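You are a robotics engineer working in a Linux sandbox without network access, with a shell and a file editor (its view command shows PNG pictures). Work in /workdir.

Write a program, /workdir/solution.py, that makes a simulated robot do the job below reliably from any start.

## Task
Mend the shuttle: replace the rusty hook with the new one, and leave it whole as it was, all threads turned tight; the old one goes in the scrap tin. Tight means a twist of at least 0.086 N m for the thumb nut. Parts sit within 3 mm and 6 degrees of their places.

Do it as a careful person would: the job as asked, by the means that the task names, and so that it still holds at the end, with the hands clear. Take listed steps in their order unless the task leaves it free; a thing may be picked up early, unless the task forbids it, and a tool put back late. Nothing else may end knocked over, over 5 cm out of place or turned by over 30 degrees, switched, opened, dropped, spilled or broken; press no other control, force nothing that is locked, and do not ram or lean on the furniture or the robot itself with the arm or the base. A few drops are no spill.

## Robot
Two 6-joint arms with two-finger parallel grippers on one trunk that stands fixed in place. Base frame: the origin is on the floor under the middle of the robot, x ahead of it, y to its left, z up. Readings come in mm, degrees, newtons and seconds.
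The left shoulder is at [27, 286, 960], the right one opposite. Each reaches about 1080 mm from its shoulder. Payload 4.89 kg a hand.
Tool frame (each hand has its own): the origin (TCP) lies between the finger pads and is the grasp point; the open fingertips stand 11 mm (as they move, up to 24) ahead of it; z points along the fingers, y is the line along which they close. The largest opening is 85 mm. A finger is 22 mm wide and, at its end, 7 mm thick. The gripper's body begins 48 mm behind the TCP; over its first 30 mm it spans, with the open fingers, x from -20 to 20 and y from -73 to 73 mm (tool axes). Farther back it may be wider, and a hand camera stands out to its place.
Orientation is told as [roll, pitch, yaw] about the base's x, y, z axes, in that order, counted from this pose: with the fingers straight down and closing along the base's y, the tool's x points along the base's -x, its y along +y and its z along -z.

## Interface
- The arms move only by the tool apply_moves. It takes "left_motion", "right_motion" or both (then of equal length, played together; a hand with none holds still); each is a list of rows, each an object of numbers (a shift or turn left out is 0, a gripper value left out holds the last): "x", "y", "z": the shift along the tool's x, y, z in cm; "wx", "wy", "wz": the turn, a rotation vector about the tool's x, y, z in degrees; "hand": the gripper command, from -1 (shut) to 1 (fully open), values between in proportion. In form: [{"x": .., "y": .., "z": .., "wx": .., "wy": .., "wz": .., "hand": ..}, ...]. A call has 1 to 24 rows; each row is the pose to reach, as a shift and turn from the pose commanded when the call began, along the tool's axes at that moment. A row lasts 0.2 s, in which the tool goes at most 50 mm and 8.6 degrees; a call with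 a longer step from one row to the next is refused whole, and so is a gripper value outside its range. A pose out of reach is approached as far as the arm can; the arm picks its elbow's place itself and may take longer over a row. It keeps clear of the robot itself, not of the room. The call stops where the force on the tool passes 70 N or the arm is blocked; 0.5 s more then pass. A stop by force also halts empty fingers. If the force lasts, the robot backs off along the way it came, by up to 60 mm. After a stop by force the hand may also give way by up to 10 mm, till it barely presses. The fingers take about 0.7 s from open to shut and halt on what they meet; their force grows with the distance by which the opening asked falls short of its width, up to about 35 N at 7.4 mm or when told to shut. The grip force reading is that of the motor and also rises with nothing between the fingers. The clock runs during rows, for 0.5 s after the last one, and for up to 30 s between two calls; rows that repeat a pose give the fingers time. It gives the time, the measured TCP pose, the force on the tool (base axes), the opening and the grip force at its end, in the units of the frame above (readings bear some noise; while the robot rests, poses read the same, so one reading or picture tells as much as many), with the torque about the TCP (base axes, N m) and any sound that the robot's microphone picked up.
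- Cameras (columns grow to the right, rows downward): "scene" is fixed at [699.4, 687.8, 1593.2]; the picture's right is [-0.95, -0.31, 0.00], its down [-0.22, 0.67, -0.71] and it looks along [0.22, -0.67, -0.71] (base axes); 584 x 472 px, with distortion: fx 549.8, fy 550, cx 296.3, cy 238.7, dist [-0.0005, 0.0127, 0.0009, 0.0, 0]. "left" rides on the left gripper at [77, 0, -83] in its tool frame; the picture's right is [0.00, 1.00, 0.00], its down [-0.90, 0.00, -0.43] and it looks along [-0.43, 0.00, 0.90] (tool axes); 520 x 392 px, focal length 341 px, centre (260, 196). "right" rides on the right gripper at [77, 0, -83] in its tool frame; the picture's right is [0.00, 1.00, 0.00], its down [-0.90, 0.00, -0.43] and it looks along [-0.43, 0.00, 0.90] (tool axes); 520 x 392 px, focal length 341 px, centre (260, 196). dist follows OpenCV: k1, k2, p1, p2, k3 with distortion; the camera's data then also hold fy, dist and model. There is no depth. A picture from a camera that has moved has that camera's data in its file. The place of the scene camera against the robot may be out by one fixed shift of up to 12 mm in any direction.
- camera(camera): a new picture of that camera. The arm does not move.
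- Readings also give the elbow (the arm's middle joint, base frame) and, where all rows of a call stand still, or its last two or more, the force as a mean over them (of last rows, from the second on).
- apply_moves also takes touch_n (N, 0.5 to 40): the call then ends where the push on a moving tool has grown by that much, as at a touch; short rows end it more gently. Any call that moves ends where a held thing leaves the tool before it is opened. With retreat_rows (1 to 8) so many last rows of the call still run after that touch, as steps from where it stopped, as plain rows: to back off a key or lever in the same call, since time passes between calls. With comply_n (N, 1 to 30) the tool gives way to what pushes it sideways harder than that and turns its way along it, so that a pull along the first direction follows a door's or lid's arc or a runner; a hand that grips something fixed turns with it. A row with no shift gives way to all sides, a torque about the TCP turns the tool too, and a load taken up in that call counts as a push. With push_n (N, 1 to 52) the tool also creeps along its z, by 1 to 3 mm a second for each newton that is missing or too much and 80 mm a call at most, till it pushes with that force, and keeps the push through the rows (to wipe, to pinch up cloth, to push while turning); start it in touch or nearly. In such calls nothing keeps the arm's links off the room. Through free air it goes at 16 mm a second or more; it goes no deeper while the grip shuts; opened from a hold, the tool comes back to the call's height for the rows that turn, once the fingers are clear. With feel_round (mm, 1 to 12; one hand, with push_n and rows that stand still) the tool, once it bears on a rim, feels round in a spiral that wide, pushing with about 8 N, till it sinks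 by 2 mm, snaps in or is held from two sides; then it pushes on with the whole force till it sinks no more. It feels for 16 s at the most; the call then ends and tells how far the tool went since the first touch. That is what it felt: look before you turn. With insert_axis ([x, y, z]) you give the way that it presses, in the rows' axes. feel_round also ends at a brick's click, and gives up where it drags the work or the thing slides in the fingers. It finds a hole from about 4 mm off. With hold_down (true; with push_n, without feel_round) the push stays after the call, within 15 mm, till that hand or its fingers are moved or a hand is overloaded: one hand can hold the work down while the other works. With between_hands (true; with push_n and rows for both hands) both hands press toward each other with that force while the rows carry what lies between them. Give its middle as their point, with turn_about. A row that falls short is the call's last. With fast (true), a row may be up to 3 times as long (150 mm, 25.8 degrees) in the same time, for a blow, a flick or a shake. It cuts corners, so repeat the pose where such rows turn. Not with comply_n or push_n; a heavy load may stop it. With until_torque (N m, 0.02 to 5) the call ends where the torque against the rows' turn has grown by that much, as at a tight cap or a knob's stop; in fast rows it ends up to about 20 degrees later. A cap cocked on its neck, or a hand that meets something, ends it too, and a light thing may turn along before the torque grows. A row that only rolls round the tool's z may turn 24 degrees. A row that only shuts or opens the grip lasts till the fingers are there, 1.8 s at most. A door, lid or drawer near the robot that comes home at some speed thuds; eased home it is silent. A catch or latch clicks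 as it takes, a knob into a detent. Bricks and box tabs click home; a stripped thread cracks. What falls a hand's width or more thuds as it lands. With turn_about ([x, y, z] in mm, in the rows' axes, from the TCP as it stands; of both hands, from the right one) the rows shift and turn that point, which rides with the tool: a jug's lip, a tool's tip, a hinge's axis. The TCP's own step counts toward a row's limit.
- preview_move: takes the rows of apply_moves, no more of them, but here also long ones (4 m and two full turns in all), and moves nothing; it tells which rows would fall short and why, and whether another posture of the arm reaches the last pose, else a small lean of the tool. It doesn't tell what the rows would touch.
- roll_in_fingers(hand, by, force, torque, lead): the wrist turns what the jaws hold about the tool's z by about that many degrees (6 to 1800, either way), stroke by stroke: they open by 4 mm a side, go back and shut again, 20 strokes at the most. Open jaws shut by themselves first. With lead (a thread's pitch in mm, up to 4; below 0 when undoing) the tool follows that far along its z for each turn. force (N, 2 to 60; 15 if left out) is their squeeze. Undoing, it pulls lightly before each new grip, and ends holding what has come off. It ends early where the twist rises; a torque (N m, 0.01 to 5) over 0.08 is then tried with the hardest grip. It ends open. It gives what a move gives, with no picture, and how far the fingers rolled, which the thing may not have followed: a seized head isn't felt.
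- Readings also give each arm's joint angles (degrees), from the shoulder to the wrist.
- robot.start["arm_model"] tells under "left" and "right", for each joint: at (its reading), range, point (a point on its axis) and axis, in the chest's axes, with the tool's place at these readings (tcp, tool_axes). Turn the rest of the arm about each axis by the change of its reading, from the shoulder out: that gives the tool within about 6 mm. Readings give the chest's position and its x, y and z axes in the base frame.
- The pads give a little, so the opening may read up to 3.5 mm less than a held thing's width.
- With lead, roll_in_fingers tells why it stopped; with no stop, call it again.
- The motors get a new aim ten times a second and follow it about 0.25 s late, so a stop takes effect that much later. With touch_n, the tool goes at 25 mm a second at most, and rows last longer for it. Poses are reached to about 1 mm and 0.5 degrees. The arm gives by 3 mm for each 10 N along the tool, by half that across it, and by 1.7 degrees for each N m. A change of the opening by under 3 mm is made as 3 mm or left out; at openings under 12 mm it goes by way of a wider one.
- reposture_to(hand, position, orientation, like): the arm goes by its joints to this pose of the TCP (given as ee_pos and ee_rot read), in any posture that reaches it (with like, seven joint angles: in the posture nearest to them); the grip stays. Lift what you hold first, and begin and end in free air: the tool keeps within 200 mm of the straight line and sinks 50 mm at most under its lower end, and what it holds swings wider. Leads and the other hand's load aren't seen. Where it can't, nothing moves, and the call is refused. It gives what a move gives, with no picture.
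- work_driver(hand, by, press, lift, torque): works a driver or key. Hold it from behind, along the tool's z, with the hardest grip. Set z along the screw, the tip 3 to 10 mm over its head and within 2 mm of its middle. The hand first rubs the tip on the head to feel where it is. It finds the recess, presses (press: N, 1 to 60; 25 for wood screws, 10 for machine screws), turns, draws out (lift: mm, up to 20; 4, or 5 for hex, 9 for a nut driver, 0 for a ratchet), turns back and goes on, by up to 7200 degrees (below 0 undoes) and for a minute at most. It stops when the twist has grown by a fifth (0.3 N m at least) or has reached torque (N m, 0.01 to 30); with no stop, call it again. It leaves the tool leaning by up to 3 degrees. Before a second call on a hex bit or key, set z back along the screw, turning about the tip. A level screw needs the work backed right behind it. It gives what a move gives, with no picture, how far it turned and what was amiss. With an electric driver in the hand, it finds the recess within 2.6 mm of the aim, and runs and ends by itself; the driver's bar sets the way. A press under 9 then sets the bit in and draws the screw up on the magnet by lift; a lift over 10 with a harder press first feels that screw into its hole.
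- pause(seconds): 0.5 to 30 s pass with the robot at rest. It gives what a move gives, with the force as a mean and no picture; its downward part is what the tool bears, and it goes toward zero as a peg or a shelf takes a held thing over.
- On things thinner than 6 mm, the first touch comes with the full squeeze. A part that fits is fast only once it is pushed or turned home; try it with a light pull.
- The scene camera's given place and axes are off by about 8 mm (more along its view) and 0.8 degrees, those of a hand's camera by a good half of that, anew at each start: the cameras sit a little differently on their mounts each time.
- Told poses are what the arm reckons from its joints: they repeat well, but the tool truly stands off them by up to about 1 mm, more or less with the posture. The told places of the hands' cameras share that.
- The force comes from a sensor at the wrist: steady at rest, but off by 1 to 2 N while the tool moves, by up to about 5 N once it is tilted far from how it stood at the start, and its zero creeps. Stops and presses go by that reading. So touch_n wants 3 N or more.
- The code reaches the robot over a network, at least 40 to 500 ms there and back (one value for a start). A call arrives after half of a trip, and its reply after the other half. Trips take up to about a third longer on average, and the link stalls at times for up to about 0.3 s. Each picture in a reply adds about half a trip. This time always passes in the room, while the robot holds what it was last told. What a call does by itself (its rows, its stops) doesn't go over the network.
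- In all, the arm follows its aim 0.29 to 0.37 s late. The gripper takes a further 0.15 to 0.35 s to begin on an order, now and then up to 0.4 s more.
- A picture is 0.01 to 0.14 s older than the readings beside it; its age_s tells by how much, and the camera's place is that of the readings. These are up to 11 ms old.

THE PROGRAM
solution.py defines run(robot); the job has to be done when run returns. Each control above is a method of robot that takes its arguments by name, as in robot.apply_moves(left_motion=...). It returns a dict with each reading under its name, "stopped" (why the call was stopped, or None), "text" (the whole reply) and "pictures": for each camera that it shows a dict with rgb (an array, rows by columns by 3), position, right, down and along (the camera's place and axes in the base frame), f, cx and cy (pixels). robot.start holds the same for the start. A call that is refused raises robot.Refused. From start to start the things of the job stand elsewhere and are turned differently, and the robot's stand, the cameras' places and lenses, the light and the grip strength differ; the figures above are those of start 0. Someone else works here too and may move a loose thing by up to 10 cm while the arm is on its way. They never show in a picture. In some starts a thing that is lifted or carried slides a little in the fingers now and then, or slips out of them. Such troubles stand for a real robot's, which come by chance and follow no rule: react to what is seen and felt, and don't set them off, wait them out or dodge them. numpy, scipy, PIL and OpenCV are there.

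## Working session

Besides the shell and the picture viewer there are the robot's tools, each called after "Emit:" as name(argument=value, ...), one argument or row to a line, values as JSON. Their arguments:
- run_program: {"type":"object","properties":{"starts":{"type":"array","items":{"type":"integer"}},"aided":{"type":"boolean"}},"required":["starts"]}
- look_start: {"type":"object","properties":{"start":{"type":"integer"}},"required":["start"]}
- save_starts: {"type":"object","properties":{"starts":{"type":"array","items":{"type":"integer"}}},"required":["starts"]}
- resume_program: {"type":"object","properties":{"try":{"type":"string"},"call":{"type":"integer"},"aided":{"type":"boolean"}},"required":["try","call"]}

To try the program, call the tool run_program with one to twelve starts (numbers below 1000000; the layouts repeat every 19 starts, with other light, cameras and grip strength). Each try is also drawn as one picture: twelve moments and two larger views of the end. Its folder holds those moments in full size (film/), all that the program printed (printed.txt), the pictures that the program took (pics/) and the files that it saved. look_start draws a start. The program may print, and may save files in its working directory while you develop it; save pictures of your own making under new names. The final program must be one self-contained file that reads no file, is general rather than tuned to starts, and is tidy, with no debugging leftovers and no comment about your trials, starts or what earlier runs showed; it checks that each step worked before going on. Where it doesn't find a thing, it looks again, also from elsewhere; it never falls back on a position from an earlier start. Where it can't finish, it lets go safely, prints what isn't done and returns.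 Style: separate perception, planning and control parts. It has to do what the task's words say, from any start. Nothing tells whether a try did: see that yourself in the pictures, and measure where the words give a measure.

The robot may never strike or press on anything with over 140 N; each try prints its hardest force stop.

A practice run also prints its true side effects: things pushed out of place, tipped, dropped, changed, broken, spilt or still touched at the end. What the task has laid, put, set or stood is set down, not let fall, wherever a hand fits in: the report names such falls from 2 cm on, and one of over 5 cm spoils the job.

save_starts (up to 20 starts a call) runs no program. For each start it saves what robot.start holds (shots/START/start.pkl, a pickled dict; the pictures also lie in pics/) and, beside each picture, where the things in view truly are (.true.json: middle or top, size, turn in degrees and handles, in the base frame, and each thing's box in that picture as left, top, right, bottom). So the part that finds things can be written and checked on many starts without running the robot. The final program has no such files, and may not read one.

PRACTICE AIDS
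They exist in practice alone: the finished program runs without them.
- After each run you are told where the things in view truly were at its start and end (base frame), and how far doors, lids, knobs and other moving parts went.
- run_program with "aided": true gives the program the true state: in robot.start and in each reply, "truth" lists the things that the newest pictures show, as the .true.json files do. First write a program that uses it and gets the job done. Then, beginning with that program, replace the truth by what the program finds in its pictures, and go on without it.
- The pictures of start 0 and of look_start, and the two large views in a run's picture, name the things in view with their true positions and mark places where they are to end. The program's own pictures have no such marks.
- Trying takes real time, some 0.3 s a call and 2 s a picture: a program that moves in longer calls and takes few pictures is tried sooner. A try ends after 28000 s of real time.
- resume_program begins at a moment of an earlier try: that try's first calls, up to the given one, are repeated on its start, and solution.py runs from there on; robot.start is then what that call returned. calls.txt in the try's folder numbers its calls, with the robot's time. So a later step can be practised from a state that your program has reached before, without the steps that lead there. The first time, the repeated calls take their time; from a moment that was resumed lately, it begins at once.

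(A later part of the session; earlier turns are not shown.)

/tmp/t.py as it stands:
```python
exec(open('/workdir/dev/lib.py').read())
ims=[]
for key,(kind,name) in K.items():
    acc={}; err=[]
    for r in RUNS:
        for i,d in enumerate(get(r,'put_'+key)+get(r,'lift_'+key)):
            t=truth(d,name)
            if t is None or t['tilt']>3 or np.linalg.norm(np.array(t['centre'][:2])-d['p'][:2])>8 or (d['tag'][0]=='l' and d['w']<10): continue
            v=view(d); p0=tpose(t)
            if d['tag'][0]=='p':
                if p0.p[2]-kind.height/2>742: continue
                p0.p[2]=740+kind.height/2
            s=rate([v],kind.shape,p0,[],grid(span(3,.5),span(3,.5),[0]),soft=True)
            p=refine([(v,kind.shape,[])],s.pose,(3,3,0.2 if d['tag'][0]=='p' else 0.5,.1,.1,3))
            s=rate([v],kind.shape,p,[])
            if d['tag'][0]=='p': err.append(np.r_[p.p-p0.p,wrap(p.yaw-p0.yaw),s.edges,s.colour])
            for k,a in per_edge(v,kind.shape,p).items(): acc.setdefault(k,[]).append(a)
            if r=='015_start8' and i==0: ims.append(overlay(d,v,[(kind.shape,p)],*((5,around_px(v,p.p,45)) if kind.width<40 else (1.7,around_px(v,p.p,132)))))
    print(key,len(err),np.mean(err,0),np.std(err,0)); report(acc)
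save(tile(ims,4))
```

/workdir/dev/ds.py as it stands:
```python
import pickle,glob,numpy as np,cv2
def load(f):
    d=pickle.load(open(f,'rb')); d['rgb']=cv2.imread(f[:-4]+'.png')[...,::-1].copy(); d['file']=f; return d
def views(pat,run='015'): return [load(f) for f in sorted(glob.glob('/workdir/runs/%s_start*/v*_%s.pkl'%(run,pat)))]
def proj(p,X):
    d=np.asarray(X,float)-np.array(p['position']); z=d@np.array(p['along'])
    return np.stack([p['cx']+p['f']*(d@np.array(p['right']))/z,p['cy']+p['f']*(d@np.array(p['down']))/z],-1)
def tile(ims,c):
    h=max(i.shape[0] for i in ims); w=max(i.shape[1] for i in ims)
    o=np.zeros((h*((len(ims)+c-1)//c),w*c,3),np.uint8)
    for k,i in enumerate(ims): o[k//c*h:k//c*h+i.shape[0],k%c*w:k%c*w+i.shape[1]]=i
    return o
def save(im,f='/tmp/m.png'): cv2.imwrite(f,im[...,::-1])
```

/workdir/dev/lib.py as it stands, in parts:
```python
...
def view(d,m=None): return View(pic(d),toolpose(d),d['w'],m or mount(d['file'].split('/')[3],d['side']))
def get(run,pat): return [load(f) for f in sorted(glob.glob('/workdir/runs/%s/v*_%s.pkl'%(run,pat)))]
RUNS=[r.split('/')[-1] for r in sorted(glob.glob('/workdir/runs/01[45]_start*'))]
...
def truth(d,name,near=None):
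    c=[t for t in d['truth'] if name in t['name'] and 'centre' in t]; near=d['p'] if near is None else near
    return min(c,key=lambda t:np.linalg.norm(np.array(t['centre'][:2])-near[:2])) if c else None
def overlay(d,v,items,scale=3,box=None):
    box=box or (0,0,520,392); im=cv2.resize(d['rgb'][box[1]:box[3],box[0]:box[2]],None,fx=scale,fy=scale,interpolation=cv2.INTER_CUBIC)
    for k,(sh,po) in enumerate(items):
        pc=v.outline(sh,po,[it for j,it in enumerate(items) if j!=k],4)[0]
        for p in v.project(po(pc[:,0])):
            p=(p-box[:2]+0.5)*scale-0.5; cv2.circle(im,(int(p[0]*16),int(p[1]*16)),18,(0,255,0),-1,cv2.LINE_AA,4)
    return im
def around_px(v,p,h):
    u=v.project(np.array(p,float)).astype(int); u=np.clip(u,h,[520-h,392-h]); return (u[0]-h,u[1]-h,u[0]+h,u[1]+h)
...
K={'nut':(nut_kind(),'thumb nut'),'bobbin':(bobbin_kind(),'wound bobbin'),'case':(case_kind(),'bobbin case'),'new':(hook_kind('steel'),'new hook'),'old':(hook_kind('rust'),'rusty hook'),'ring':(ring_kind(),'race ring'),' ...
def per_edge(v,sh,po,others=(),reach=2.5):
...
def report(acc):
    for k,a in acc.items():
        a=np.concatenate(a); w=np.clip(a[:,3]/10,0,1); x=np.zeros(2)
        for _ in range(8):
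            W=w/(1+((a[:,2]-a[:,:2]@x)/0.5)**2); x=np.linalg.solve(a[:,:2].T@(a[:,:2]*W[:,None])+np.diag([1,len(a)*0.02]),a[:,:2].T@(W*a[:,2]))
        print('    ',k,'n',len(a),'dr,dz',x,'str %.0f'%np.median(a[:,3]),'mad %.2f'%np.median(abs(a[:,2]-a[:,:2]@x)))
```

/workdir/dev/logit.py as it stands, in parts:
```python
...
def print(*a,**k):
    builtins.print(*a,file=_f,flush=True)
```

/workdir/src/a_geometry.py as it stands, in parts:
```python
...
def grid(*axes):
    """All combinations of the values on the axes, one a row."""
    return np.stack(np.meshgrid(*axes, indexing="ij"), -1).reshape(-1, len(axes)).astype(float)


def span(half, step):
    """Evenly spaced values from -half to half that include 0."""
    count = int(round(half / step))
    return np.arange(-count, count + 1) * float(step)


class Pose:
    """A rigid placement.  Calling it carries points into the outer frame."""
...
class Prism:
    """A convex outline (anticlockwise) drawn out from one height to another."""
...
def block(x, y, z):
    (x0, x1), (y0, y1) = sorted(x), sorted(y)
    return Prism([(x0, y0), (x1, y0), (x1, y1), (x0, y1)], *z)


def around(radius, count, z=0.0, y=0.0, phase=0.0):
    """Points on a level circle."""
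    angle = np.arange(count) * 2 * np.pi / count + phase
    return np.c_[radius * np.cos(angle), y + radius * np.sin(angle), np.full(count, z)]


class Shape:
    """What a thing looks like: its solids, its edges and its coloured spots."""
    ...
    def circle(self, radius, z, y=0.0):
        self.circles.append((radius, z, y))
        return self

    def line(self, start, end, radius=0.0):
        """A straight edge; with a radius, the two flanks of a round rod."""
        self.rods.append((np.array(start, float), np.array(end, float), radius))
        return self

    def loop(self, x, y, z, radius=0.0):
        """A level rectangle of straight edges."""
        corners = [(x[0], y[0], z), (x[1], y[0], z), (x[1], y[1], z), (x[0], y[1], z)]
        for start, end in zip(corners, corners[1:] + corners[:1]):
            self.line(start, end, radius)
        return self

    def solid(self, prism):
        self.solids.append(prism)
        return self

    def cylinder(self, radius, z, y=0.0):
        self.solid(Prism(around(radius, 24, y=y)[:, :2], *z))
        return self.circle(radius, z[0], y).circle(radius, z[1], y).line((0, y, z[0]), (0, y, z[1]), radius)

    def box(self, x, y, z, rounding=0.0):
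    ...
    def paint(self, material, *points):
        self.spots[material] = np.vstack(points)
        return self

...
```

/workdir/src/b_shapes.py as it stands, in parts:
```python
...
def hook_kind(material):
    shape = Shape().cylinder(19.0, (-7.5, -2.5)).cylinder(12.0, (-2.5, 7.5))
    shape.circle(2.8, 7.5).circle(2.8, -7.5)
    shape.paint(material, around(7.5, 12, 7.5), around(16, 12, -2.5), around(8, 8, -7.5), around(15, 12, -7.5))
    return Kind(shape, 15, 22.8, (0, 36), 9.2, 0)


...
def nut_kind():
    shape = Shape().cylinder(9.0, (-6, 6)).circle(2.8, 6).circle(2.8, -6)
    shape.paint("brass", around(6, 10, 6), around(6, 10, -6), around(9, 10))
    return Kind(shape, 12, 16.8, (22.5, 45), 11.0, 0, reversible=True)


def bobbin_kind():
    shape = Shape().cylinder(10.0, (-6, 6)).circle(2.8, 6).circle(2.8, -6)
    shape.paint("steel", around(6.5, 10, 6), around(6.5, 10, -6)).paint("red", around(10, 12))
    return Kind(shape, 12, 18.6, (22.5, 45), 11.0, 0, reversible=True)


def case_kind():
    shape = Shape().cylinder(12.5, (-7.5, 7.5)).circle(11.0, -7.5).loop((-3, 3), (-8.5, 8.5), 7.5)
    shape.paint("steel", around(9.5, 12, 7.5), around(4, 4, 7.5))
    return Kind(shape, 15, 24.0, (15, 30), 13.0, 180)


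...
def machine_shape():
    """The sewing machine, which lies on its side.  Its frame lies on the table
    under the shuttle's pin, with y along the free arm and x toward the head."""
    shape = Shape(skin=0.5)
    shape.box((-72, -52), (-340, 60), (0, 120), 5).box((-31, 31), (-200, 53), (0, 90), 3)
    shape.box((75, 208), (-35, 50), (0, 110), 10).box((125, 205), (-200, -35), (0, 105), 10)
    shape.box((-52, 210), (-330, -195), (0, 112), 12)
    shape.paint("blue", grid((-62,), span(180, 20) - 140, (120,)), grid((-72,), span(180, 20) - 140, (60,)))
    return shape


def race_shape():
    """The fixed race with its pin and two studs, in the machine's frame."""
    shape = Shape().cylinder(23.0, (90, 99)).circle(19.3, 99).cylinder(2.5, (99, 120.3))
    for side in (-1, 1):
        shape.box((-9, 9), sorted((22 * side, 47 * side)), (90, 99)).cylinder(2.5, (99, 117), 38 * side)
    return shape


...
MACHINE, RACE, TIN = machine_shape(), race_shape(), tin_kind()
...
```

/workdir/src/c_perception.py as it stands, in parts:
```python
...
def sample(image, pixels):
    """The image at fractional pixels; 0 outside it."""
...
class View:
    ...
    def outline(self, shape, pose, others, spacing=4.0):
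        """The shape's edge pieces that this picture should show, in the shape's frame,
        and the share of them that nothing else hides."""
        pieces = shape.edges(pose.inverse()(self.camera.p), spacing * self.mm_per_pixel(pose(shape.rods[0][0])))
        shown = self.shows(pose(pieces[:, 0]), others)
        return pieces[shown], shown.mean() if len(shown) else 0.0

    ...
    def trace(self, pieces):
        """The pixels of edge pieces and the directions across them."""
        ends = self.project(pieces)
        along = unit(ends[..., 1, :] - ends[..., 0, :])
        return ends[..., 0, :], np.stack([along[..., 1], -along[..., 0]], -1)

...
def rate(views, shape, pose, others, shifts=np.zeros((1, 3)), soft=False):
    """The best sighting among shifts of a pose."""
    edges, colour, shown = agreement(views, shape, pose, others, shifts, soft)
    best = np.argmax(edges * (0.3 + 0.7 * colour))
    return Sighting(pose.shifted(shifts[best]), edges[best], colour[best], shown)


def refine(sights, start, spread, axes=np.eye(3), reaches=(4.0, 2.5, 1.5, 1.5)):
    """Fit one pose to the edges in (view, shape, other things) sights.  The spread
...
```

View /tmp/m.png

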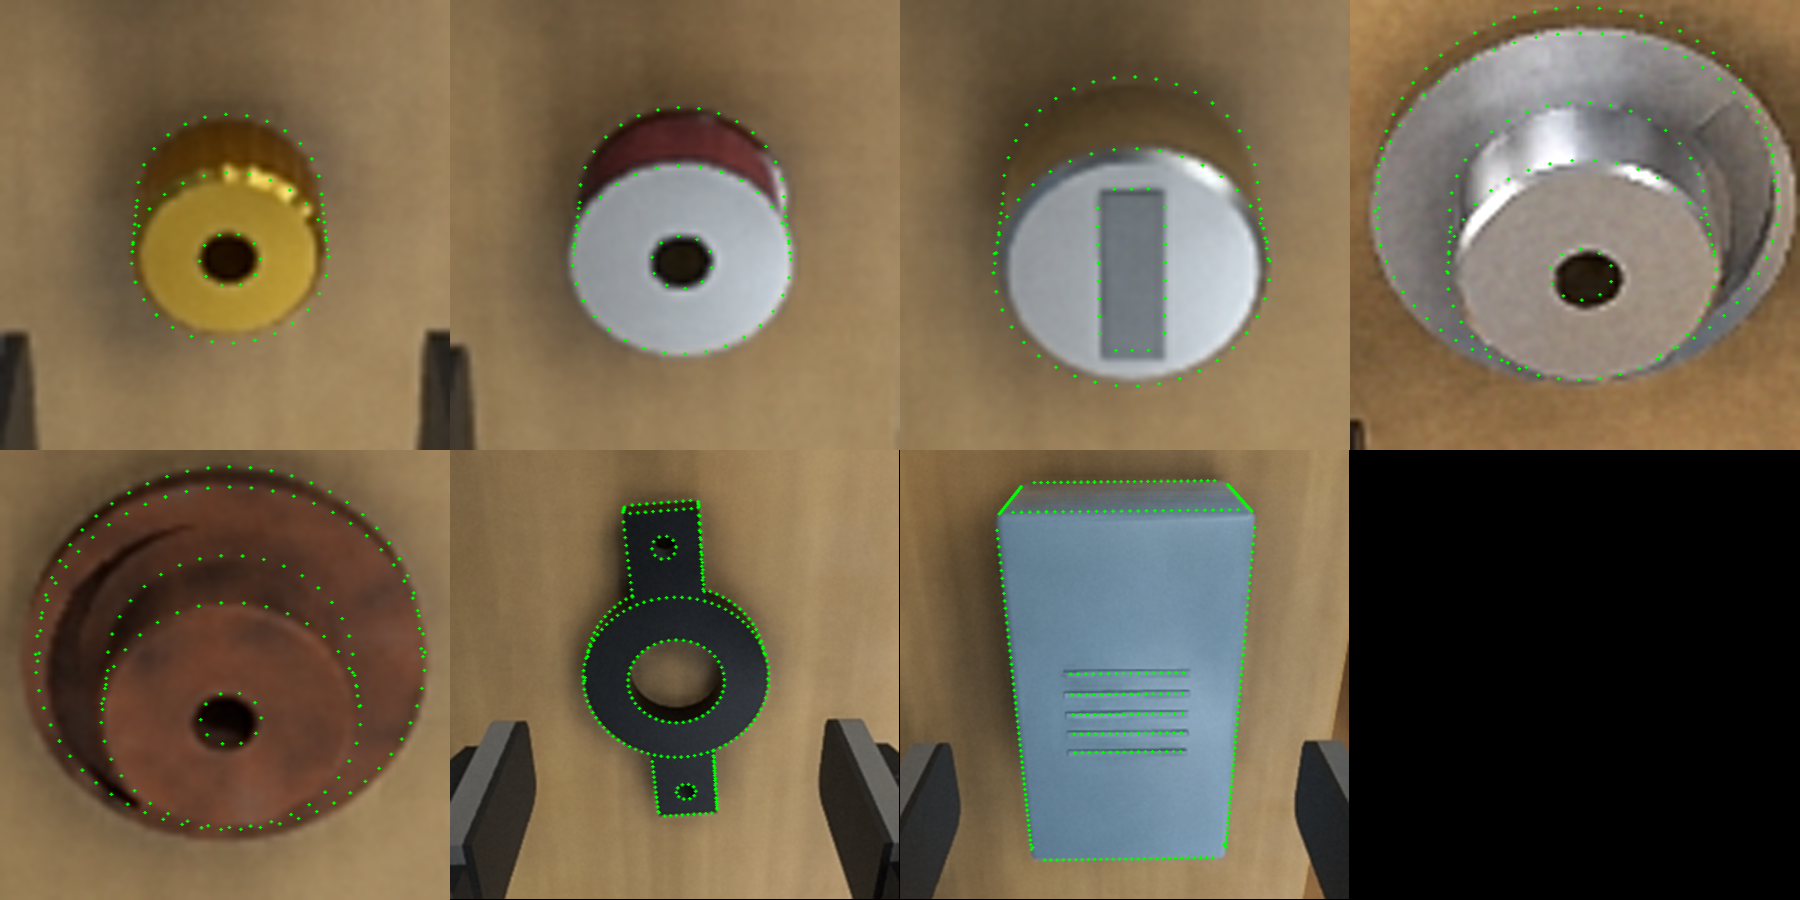

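```bash
cd /workdir; python3 - <<'E'
import re
p='src/a_geometry.py'; s=open(p).read()
s=s.replace('''    def cylinder(self, radius, z, y=0.0):
        self.solid(Prism(around(radius, 24, y=y)[:, :2], *z))
        return self.circle(radius, z[0], y).circle(radius, z[1], y).line((0, y, z[0]), (0, y, z[1]), radius)
''','''    def cylinder(self, radius, z, y=0.0, bevel=0.0):
        self.solid(Prism(around(radius, 24, y=y)[:, :2], *z))
        self.circle(radius, z[0], y).circle(radius - bevel, z[1], y)
        return self.line((0, y, z[0]), (0, y, z[1]), radius)
''')
open(p,'w').write(s)
p='src/b_shapes.py'; s=open(p).read()
s=s.replace("Shape().cylinder(19.0, (-7.5, -2.5)).cylinder(12.0, (-2.5, 7.5))\n    shape.circle(2.8, 7.5).circle(2.8, -7.5)","Shape().cylinder(20.0, (-7.5, -3.5)).cylinder(12.0, (-3.5, 7.5), bevel=0.3)\n    shape.circle(2.9, 7.5).circle(2.9, -7.5)")
s=s.replace("around(16, 12, -2.5)","around(16, 12, -3.5)")
s=s.replace("cylinder(9.0, (-6, 6)).circle(2.8, 6).circle(2.8, -6)","cylinder(9.0, (-6, 6), bevel=0.9).circle(2.7, 6).circle(2.7, -6)")
s=s.replace("cylinder(10.0, (-6, 6)).circle(2.8, 6).circle(2.8, -6)","cylinder(10.1, (-6, 6)).circle(2.85, 6).circle(2.85, -6)")
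s=s.replace("cylinder(12.5, (-7.5, 7.5)).circle(11.0, -7.5).loop((-3, 3), (-8.5, 8.5), 7.5)","cylinder(12.5, (-7.5, 7.5), bevel=0.8).circle(11.0, -7.5).loop((-3, 3), (-9, 9), 7.8)")
open(p,'w').write(s)
E
sed -i "s/for key,(kind,name) in K.items():/for key,(kind,name) in list(K.items())[:5]:/" /tmp/t.py; python3 /tmp/t.py; cp /tmp/m.png /tmp/m1.png
cat > /tmp/t2.py <<'E'
exec(open('/workdir/dev/lib.py').read())
acc={};acc2={};ims=[]
for r in RUNS:
    ds=get(r,'bare')
    S=np.array(truth(get(r,'surveyR')[0],'cover')['centre']); S[2]=740
    hk=Pose((0,0,101.5))
    for d in ds+get(r,'oldbeak')+get(r,'newbeak'):
        v=view(d); oth=[] if d['tag']=='bare' else [(K['new'][0].shape,Pose(S)*hk)]
        s=rate([v],RACE,Pose(S),oth,grid(span(3,.5),span(3,.5),[0]),soft=True)
        p=refine([(v,RACE,oth)],s.pose,(3,3,.3,.1,.1,2)); s=rate([v],RACE,p,oth)
        if d['tag']=='bare': print(r,p.p-S,round(p.yaw,2),round(s.edges,2))
        for k,a in per_edge(v,RACE,p,oth).items(): acc.setdefault(k,[]).append(a)
        if r=='015_start8' and len(ims)<2: ims.append(overlay(d,v,[(RACE,p),(MACHINE,p)],1.5))
    if r in('015_start6','015_start8'):
        d=get(r,'surveyR')[0]; ims.append(overlay(d,view(d),[(MACHINE,Pose(S)),(K['cover'][0].shape,Pose(S+[0,0,110]))],1.5))
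report({k:a for k,a in acc.items() if sum(map(len,a))>150})
save(tile(ims,2))
E
python3 /tmp/t2.py
```

```text
nut 26 [-0.07  0.38 -0.05  0.1   0.83  0.92] [0.44 0.5  0.01 0.17 0.02 0.02]
     c r9.0 z-6.0 y0 n 1459 dr,dz [-0.16  0.72] str 39 mad 0.28
     c r8.1 z6.0 y0 n 2854 dr,dz [-0.05 -0.08] str 44 mad 0.21
     c r2.7 z6.0 y0 n 923 dr,dz [-0.07 -0.04] str 85 mad 0.14
     l [ 0.  0. -6.] [0. 0. 6.] n 420 dr,dz [-0.03 -0.  ] str 21 mad 0.21
bobbin 13 [ 0.03 -0.2   0.04  0.16  0.89  0.77] [0.4  0.62 0.02 0.17 0.01 0.03]
     c r10.1 z-6.0 y0 n 765 dr,dz [0.03 0.28] str 24 mad 0.30
     c r10.1 z6.0 y0 n 1459 dr,dz [ 0.08 -0.04] str 42 mad 0.16
     c r2.9 z6.0 y0 n 488 dr,dz [ 0.01 -0.03] str 73 mad 0.16
     l [ 0.  0. -6.] [0. 0. 6.] n 210 dr,dz [0.06 0.  ] str 56 mad 0.31
case 13 [-0.02 -0.06 -0.09 -0.04  0.78  1.  ] [0.41 0.45 0.01 0.26 0.03 0.  ]
     c r12.5 z-7.5 y0 n 1024 dr,dz [-0.1  -0.09] str 12 mad 0.27
     c r11.7 z7.5 y0 n 2047 dr,dz [-0.28 -0.34] str 42 mad 0.22
     l [ 0.   0.  -7.5] [0.  0.  7.5] n 266 dr,dz [-0.28 -0.  ] str 16 mad 1.26
     l [-3.  -9.   7.8] [ 3.  -9.   7.8] n 157 dr,dz [-0.06 -0.57] str 32 mad 0.32
     l [ 3.  -9.   7.8] [3.  9.  7.8] n 488 dr,dz [0.03 0.19] str 41 mad 0.09
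     l [3.  9.  7.8] [-3.   9.   7.8] n 157 dr,dz [ 0.17 -0.21] str 48 mad 0.13
     l [-3.   9.   7.8] [-3.  -9.   7.8] n 488 dr,dz [ 0.04 -0.17] str 51 mad 0.08
new 11 [-0.1   0.16  0.14  0.97  0.74  0.96] [0.4  0.53 0.05 0.58 0.03 0.09]
     c r20.0 z-7.5 y0 n 1428 dr,dz [ 0.03 -0.08] str 10 mad 0.35
     c r20.0 z-3.5 y0 n 1907 dr,dz [0.06 0.22] str 28 mad 0.15
     c r12.0 z-3.5 y0 n 933 dr,dz [0.03 0.29] str 15 mad 0.40
     c r11.7 z7.5 y0 n 1778 dr,dz [-0.27 -0.29] str 30 mad 0.48
     c r2.9 z7.5 y0 n 485 dr,dz [ 0.1  -0.46] str 68 mad 0.29
     l [ 0.   0.  -7.5] [ 0.   0.  -3.5] n 51 dr,dz [0.42 0.  ] str 35 mad 0.15
     l [ 0.   0.  -3.5] [0.  0.  7.5] n 167 dr,dz [ 0.06 -0.  ] str 31 mad 0.38
old 12 [-0.21  0.5   0.01  1.1   0.73  0.99] [0.56 0.61 0.06 0.34 0.02 0.01]
     c r20.0 z-7.5 y0 n 1543 dr,dz [0.08 0.2 ] str 25 mad 0.12
     c r20.0 z-3.5 y0 n 2110 dr,dz [0.03 0.08] str 16 mad 0.25
     c r12.0 z-3.5 y0 n 991 dr,dz [-0.01  0.07] str 5 mad 0.29
     c r11.7 z7.5 y0 n 1923 dr,dz [-0.21 -0.31] str 14 mad 0.61
     c r2.9 z7.5 y0 n 539 dr,dz [ 0.11 -0.52] str 24 mad 0.20
     l [ 0.   0.  -7.5] [ 0.   0.  -3.5] n 48 dr,dz [0.29 0.  ] str 18 mad 0.24
     l [ 0.   0.  -3.5] [0.  0.  7.5] n 170 dr,dz [-0.14  0.  ] str 15 mad 0.40
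014_start1 [-0.62 -1.04  0.06] -0.03 0.59
015_start12 [-0.39 -1.63  0.08] -0.11 0.58
015_start13 [0.08 0.08 0.06] 0.08 0.56
015_start16 [-0.32 -0.56  0.01] 0.05 0.57
015_start18 [-0.8  -0.54  0.1 ] -0.03 0.62
015_start2 [-0.1  -1.14  0.05] 0.04 0.61
015_start3 [-0.1  -0.02  0.08] 0.01 0.58
015_start4 [-0.05 -1.7   0.07] -0.14 0.59
015_start5 [-0.45 -1.29  0.12] -0.13 0.6
015_start6 [-0.18 -1.79  0.04] -0.01 0.57
015_start7 [-0.25 -1.51 -0.09] -0.07 0.6
015_start8 [-0.86 -0.03  0.04] -0.06 0.57
     c r23.0 z90.0 y0 n 1432 dr,dz [0.2  0.25] str 33 mad 0.32
     c r23.0 z99.0 y0 n 3936 dr,dz [0.33 0.45] str 20 mad 0.43
     c r19.3 z99.0 y0 n 3251 dr,dz [ 0.45 -0.21] str 22 mad 0.91
     c r2.5 z120.3 y0 n 600 dr,dz [ 0.18 -0.15] str 36 mad 0.47
     c r2.5 z99.0 y-38 n 369 dr,dz [-0.39 -0.06] str 67 mad 0.49
     c r2.5 z117.0 y-38 n 600 dr,dz [-0.24 -0.86] str 39 mad 0.60
     c r2.5 z99.0 y38 n 376 dr,dz [-0.32  0.27] str 38 mad 0.71
     c r2.5 z117.0 y38 n 600 dr,dz [-0.22 -0.51] str 22 mad 0.69
     l [ 0.  0. 99.] [  0.    0.  120.3] n 706 dr,dz [-0.05  0.  ] str 20 mad 0.71
     l [ -9. -47.  90.] [ -9. -47.  99.] n 189 dr,dz [-0.85  0.  ] str 45 mad 0.25
     l [ -9. -47.  99.] [  9. -47.  99.] n 432 dr,dz [-0.35 -0.27] str 39 mad 0.45
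     l [  9. -47.  99.] [  9. -22.  99.] n 599 dr,dz [-0.27  0.3 ] str 25 mad 0.27
     l [  9. -22.  99.] [ -9. -22.  99.] n 480 dr,dz [-0.13 -0.82] str 3 mad 0.79
     l [ -9. -22.  99.] [ -9. -47.  99.] n 660 dr,dz [-0.14 -0.25] str 27 mad 0.17
     l [  0. -38.  99.] [  0. -38. 117.] n 960 dr,dz [-0.27  0.  ] str 55 mad 0.58
     l [-9. 22. 99.] [ 9. 22. 99.] n 480 dr,dz [-0.13 -0.48] str 3 mad 1.04
     l [ 9. 22. 99.] [ 9. 47. 99.] n 588 dr,dz [-0.35  0.42] str 28 mad 0.28
     l [ 9. 47. 99.] [-9. 47. 99.] n 456 dr,dz [-0.38  0.59] str 27 mad 0.49
     l [-9. 47. 99.] [-9. 22. 99.] n 660 dr,dz [-0.07 -0.16] str 26 mad 0.14
     l [ 0. 38. 99.] [  0.  38. 117.] n 960 dr,dz [-0.07  0.  ] str 33 mad 0.55
     l [-9. 47. 90.] [-9. 47. 99.] n 198 dr,dz [-0.67 -0.  ] str 49 mad 0.50
     l [ 9. 47. 90.] [-9. 47. 90.] n 192 dr,dz [-0.6   0.01] str 26 mad 0.47
     l [ -9. -22.  90.] [ -9. -47.  90.] n 273 dr,dz [-0.41  0.46] str 44 mad 0.12
     l [-9. 47. 90.] [-9. 22. 90.] n 275 dr,dz [-0.38  0.42] str 48 mad 0.13
```

View /tmp/m.png

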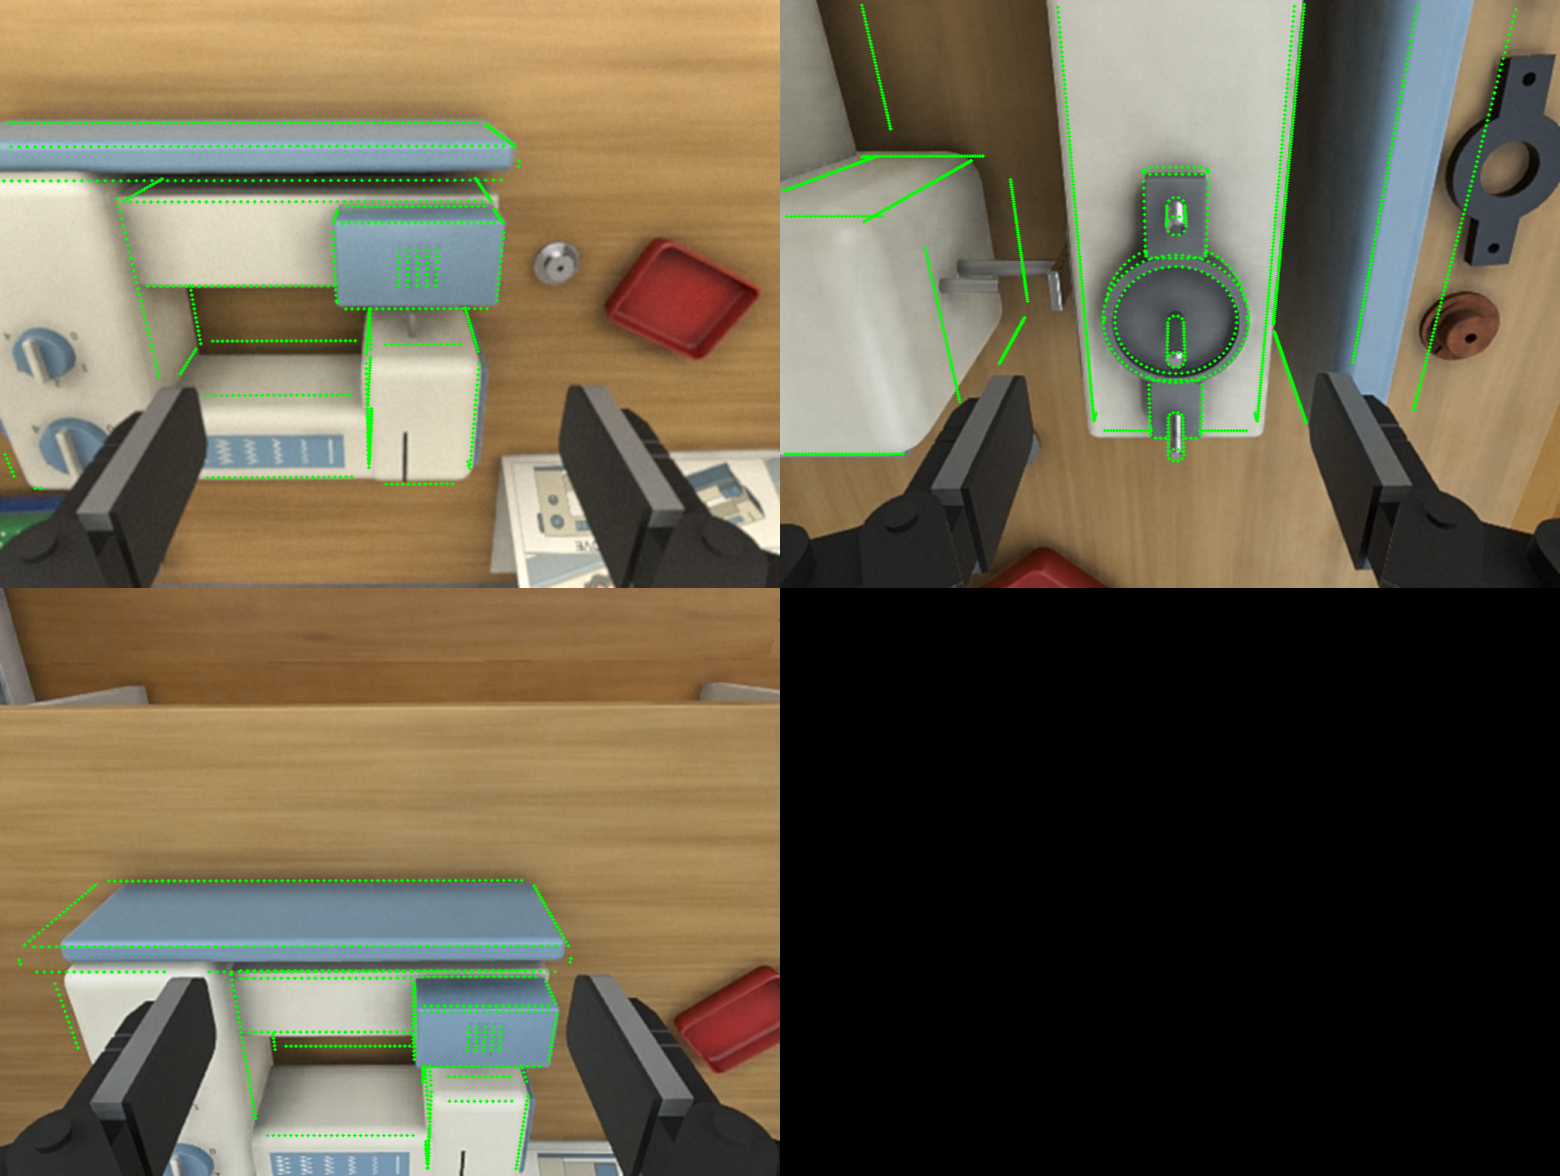

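```bash
cd /workdir; cat > /tmp/t3.py <<'E'
exec(open('/workdir/dev/lib.py').read())
data=[]
for r in RUNS[::2]+RUNS[5:6]:
    S=np.array(truth(get(r,'surveyR')[0],'cover')['centre']); S[2]=740; M=Pose(S)
    for d in get(r,'surveyR')+get(r,'hover_cover')[:1]+get(r,'surveyL'): data.append((d,view(d),M,[(K['cover'][0].shape,M*Pose((0,0,110)))]))
    for d in get(r,'oldbeak')+get(r,'bare')+get(r,'put_cover')+get(r,'put_old')[:1]: data.append((d,view(d),M,[(RACE,M)]))
def mk(q):
    s=Shape(skin=0.5)
    s.box((q['p0'],q['p1']),(q['py0'],q['py1']),(0,q['pz']),q['pr']).box((-q['ax'],q['ax']),(-205,q['ay']),(q['az0'],90),q['ar'])
    s.box((q['hx0'],q['hx1']),(q['hy0'],q['hy1']),(q['hz0'],q['hz']),q['hr']).box((q['ux0'],q['ux1']),(-205,-25),(q['uz0'],q['uz']),q['ur'])
    s.box((-56,q['cx1']),(q['cy0'],q['cy1']),(q['cz0'],q['cz']),q['cr']); return s
q=dict(p0=-72,p1=-56,py0=-320,py1=60,pz=110,pr=5,ax=32,ay=55,az0=20,ar=3,hx0=78,hx1=206,hy0=-35,hy1=50,hz0=10,hz=104,hr=10,ux0=130,ux1=205,uz0=10,uz=100,ur=10,cx1=210,cy0=-320,cy1=-195,cz0=0,cz=110,cr=12)
def score(q):
    s=mk(q); t=0
    for d,v,M,o in data:
        pc=v.outline(s,M,o,8)[0]
        if not len(pc): continue
        px,n=v.trace(M(pc)); t+=((sample(v.soft_grain,px)*np.c_[n[:,0]**2-n[:,1]**2,2*n.prod(1)]).sum(1)-0.15).sum()
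    return t
best=score(q)
for steps in ((-9,-6,-3,3,6,9),(-4,-2,2,4),(-1,1),(-1,1)):
    for k in q:
        for st in steps if not k.endswith('r') else steps[len(steps)//2-1:len(steps)//2+1]:
            q2=dict(q); q2[k]=base[k]+st if False else q[k]+st
            if k.endswith(('r','z0')) and q2[k]<(1 if k.endswith('r') else 0): continue
            s=score(q2)
            if s>best: best=s; q=q2
    print(round(best),q,flush=True)
save(tile([overlay(d,v,[(mk(q),M)]+o,1) for d,v,M,o in (data[i] for i in (0,1,3,4,6,7,48,50,56))],3))
E
time python3 /tmp/t3.py
```

```text
6784 {'p0': -66, 'p1': -56, 'py0': -338, 'py1': 69, 'pz': 116, 'pr': 8, 'ax': 32, 'ay': 55, 'az0': 20, 'ar': 3, 'hx0': 87, 'hx1': 215, 'hy0': -41, 'hy1': 56, 'hz0': 4, 'hz': 113, 'hr': 10, 'ux0': 136, 'ux1': 208, 'uz0': 13, 'uz': 109, 'ur': 10, 'cx1': 216, 'cy0': -323, 'cy1': -204, 'cz0': 0, 'cz': 113, 'cr': 9}
9095 {'p0': -72, 'p1': -56, 'py0': -344, 'py1': 69, 'pz': 110, 'pr': 8, 'ax': 34, 'ay': 55, 'az0': 26, 'ar': 3, 'hx0': 87, 'hx1': 209, 'hy0': -39, 'hy1': 50, 'hz0': 4, 'hz': 111, 'hr': 10, 'ux0': 136, 'ux1': 204, 'uz0': 13, 'uz': 111, 'ur': 10, 'cx1': 212, 'cy0': -321, 'cy1': -202, 'cz0': 0, 'cz': 115, 'cr': 9}
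10124 {'p0': -71, 'p1': -55, 'py0': -345, 'py1': 68, 'pz': 109, 'pr': 8, 'ax': 33, 'ay': 56, 'az0': 25, 'ar': 2, 'hx0': 88, 'hx1': 209, 'hy0': -39, 'hy1': 51, 'hz0': 3, 'hz': 110, 'hr': 10, 'ux0': 136, 'ux1': 203, 'uz0': 13, 'uz': 111, 'ur': 11, 'cx1': 211, 'cy0': -320, 'cy1': -203, 'cz0': 0, 'cz': 116, 'cr': 8}
10225 {'p0': -71, 'p1': -55, 'py0': -346, 'py1': 67, 'pz': 109, 'pr': 8, 'ax': 33, 'ay': 56, 'az0': 26, 'ar': 1, 'hx0': 88, 'hx1': 209, 'hy0': -39, 'hy1': 51, 'hz0': 2, 'hz': 110, 'hr': 10, 'ux0': 136, 'ux1': 203, 'uz0': 13, 'uz': 110, 'ur': 11, 'cx1': 212, 'cy0': -319, 'cy1': -203, 'cz0': 0, 'cz': 115, 'cr': 8}
real	2m42.472s
user	2m40.591s
sys	0m0.792s
```

View /tmp/m.png

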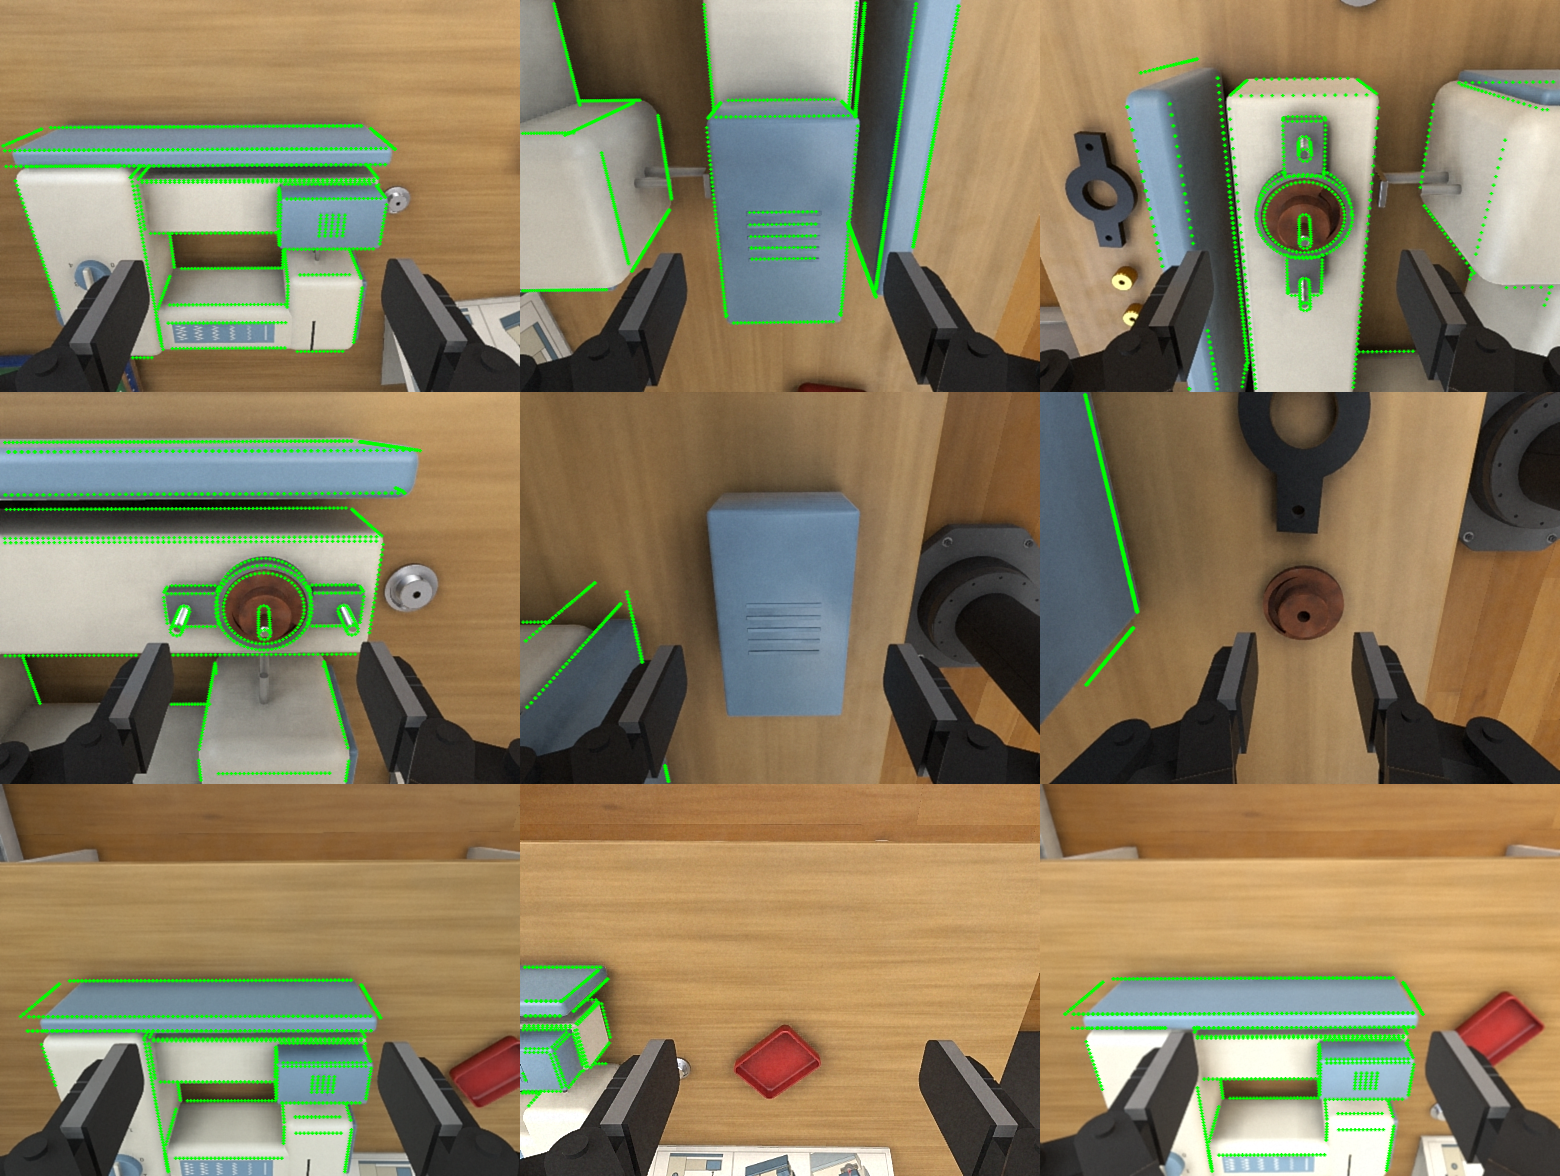

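```bash
cd /workdir; python3 - <<'E'
p='src/b_shapes.py'; s=open(p).read()
a=s.index("    shape.box((-72, -52)"); b=s.index("    return shape",a)
s=s[:a]+'''    shape.box((-72, -56), (-320, 60), (0, 110), 5).box((-33, 33), (-205, 56), (26, 90), 2)
    shape.box((88, 209), (-39, 51), (2, 110), 10).box((136, 203), (-205, -25), (13, 110), 10)
    shape.box((-56, 211), (-320, -202), (0, 115), 9)
    shape.solid(block((30, 200), (-340, -245), (0, 134))).solid(block((33, 88), (-8, 12), (45, 68)))
    shape.paint("blue", grid((-64,), span(180, 20) - 130, (110,)), grid((-72,), span(180, 20) - 130, (60,)))
'''+s[b:]
a=s.index("    shape = Shape().cylinder(23.0"); b=s.index("    return shape",a)
s=s[:a]+'''    shape = Shape().cylinder(23.5, (90, 99)).circle(20.5, 99).cylinder(2.5, (99, 120.3))
    shape.circles.remove((2.5, 99, 0.0))
    for side in (-1, 1):
        shape.solid(block((-9, 9), (20 * side, 46.5 * side), (90, 99))).cylinder(2.4, (99, 116.5), 38 * side)
        for z in (90, 99):
            shape.line((-9, 46.5 * side, z), (9, 46.5 * side, z))
            for x in (-9, 9):
                shape.line((x, 22 * side, z), (x, 46.5 * side, z))
'''+s[b:]
s=s.replace("cylinder(12.5, (-7.5, 7.5), bevel=0.8)","cylinder(12.5, (-7.5, 7.5), bevel=1.0)").replace("(-3.5, 7.5), bevel=0.3)","(-3.5, 7.5), bevel=0.6)").replace("cylinder(9.0, (-6, 6), bevel=0.9)","cylinder(9.0, (-5.5, 6), bevel=0.95)")
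open(p,'w').write(s)
E
cat > /tmp/t2.py <<'E'
exec(open('/workdir/dev/lib.py').read())
acc={};ims=[];E=[]
for r in RUNS:
    S=np.array(truth(get(r,'surveyR')[0],'cover')['centre']); S[2]=740
    hk=Pose((0,0,101.5)); ds=get(r,'bare')+get(r,'oldbeak'); vs=[view(d) for d in ds]
    if len(ds)<3: continue
    oths=[[] if d['tag']=='bare' else [(K['new'][0].shape,Pose(S)*hk)] for d in ds]
    p=refine([(v,RACE,o) for v,o in zip(vs,oths)],Pose(S),(3,3,3,.1,.1,2))
    one=[refine([(v,RACE,o)],p,(3,3,3,.1,.1,2)) for v,o in zip(vs,oths)]
    print(r,p.p-S,round(p.yaw,2),*[q.p-S for q in one]); E.append(p.p-S)
    for d,v,o,q in zip(ds,vs,oths,one):
        for k,a in per_edge(v,RACE,q,o).items(): acc.setdefault(k,[]).append(a)
        if r=='015_start8': ims.append(overlay(d,v,[(RACE,q)],2.6,around_px(v,S+[0,0,105],115)))
print(np.mean(E,0),np.std(E,0))
report({k:a for k,a in acc.items() if sum(map(len,a))>150})
save(tile(ims,3))
E
python3 /tmp/t2.py
```

```text
014_start1 [-0.46  0.44 -0.51] -0.0 [-0.55  0.4  -0.61] [-0.41  0.61 -0.2 ] [-0.5   0.55 -0.31]
015_start12 [-0.22 -0.25 -0.43] 0.03 [-0.25 -0.21 -0.43] [-0.16  0.02 -0.05] [-0.41 -0.36  0.02]
015_start13 [0.14 0.75 0.12] 0.11 [ 0.06  0.83 -0.19] [0.12 0.77 0.15] [0.16 0.85 0.28]
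015_start16 [-0.26 -0.18  0.17] 0.04 [-0.3   0.11 -0.17] [-0.31 -0.19  0.09] [-0.06 -0.24 -0.03]
015_start18 [-0.89  0.22 -0.16] 0.05 [-0.96  0.75 -1.15] [-1.11 -0.13 -0.76] [-0.34  0.28 -0.79]
015_start2 [-0.08 -0.05  0.16] 0.02 [-0.22  0.15 -0.35] [-0.07  0.01  0.44] [ 0.12  0.17 -0.02]
015_start3 [-0.18  0.68  0.54] 0.1 [-0.16  0.78  0.21] [-0.25  0.73  0.9 ] [-0.21  0.87  0.69]
015_start4 [-0.05 -0.27 -0.98] -0.06 [ 0.02 -0.73 -0.45] [-0.12  0.25 -0.07] [-0.37 -0.18 -0.27]
015_start5 [-0.49 -0.19  0.14] -0.05 [-0.46  0.19 -0.42] [-0.53 -0.63 -0.28] [-0.27 -0.07 -0.27]
015_start6 [-0.07 -0.15 -1.6 ] 0.1 [-0.13 -0.37 -1.32] [-0.    0.47 -0.72] [-0.35 -0.19 -1.03]
015_start7 [-0.32 -0.2  -0.47] -0.08 [-0.23  0.18 -0.62] [-0.36 -0.06 -0.32] [-0.46 -0.36 -0.34]
015_start8 [-0.79  0.75 -0.48] 0.01 [-0.83  1.83 -1.65] [-0.75  0.23 -1.08] [-0.57  0.73 -0.98]
[-0.31  0.13 -0.29] [0.29 0.4  0.56]
     c r23.5 z90.0 y0 n 832 dr,dz [0.   0.26] str 30 mad 0.13
     c r23.5 z99.0 y0 n 2404 dr,dz [-0.02  0.04] str 20 mad 0.19
     c r20.5 z99.0 y0 n 2097 dr,dz [-0.05  0.09] str 33 mad 0.10
     c r2.5 z120.3 y0 n 360 dr,dz [ 0.19 -0.76] str 43 mad 0.24
     c r2.4 z99.0 y-38 n 221 dr,dz [0.  0.2] str 66 mad 0.34
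     c r2.4 z116.5 y-38 n 360 dr,dz [-0.19 -0.52] str 41 mad 0.46
     c r2.4 z99.0 y38 n 226 dr,dz [-0.08  0.08] str 44 mad 0.49
     c r2.4 z116.5 y38 n 360 dr,dz [-0.13 -0.44] str 22 mad 0.52
     l [ 0.  0. 99.] [  0.    0.  120.3] n 452 dr,dz [0.05 0.  ] str 17 mad 0.59
     l [  0. -38.  99.] [  0.  -38.  116.5] n 534 dr,dz [0.02 0.  ] str 51 mad 0.34
     l [ -9.  -46.5  99. ] [  9.  -46.5  99. ] n 263 dr,dz [ 0.26 -0.37] str 34 mad 0.18
     l [ -9. -22.  99.] [ -9.  -46.5  99. ] n 388 dr,dz [-0.04 -0.43] str 26 mad 0.18
     l [  9. -22.  99.] [  9.  -46.5  99. ] n 353 dr,dz [-0.25  0.04] str 26 mad 0.24
     l [ 0. 38. 99.] [  0.   38.  116.5] n 534 dr,dz [ 0.02 -0.  ] str 34 mad 0.61
     l [-9.  46.5 99. ] [ 9.  46.5 99. ] n 263 dr,dz [ 0.22 -0.06] str 19 mad 0.13
     l [-9. 22. 99.] [-9.  46.5 99. ] n 388 dr,dz [ 0.04 -0.48] str 28 mad 0.14
     l [ 9. 22. 99.] [ 9.  46.5 99. ] n 354 dr,dz [-0.38  0.11] str 28 mad 0.35
```

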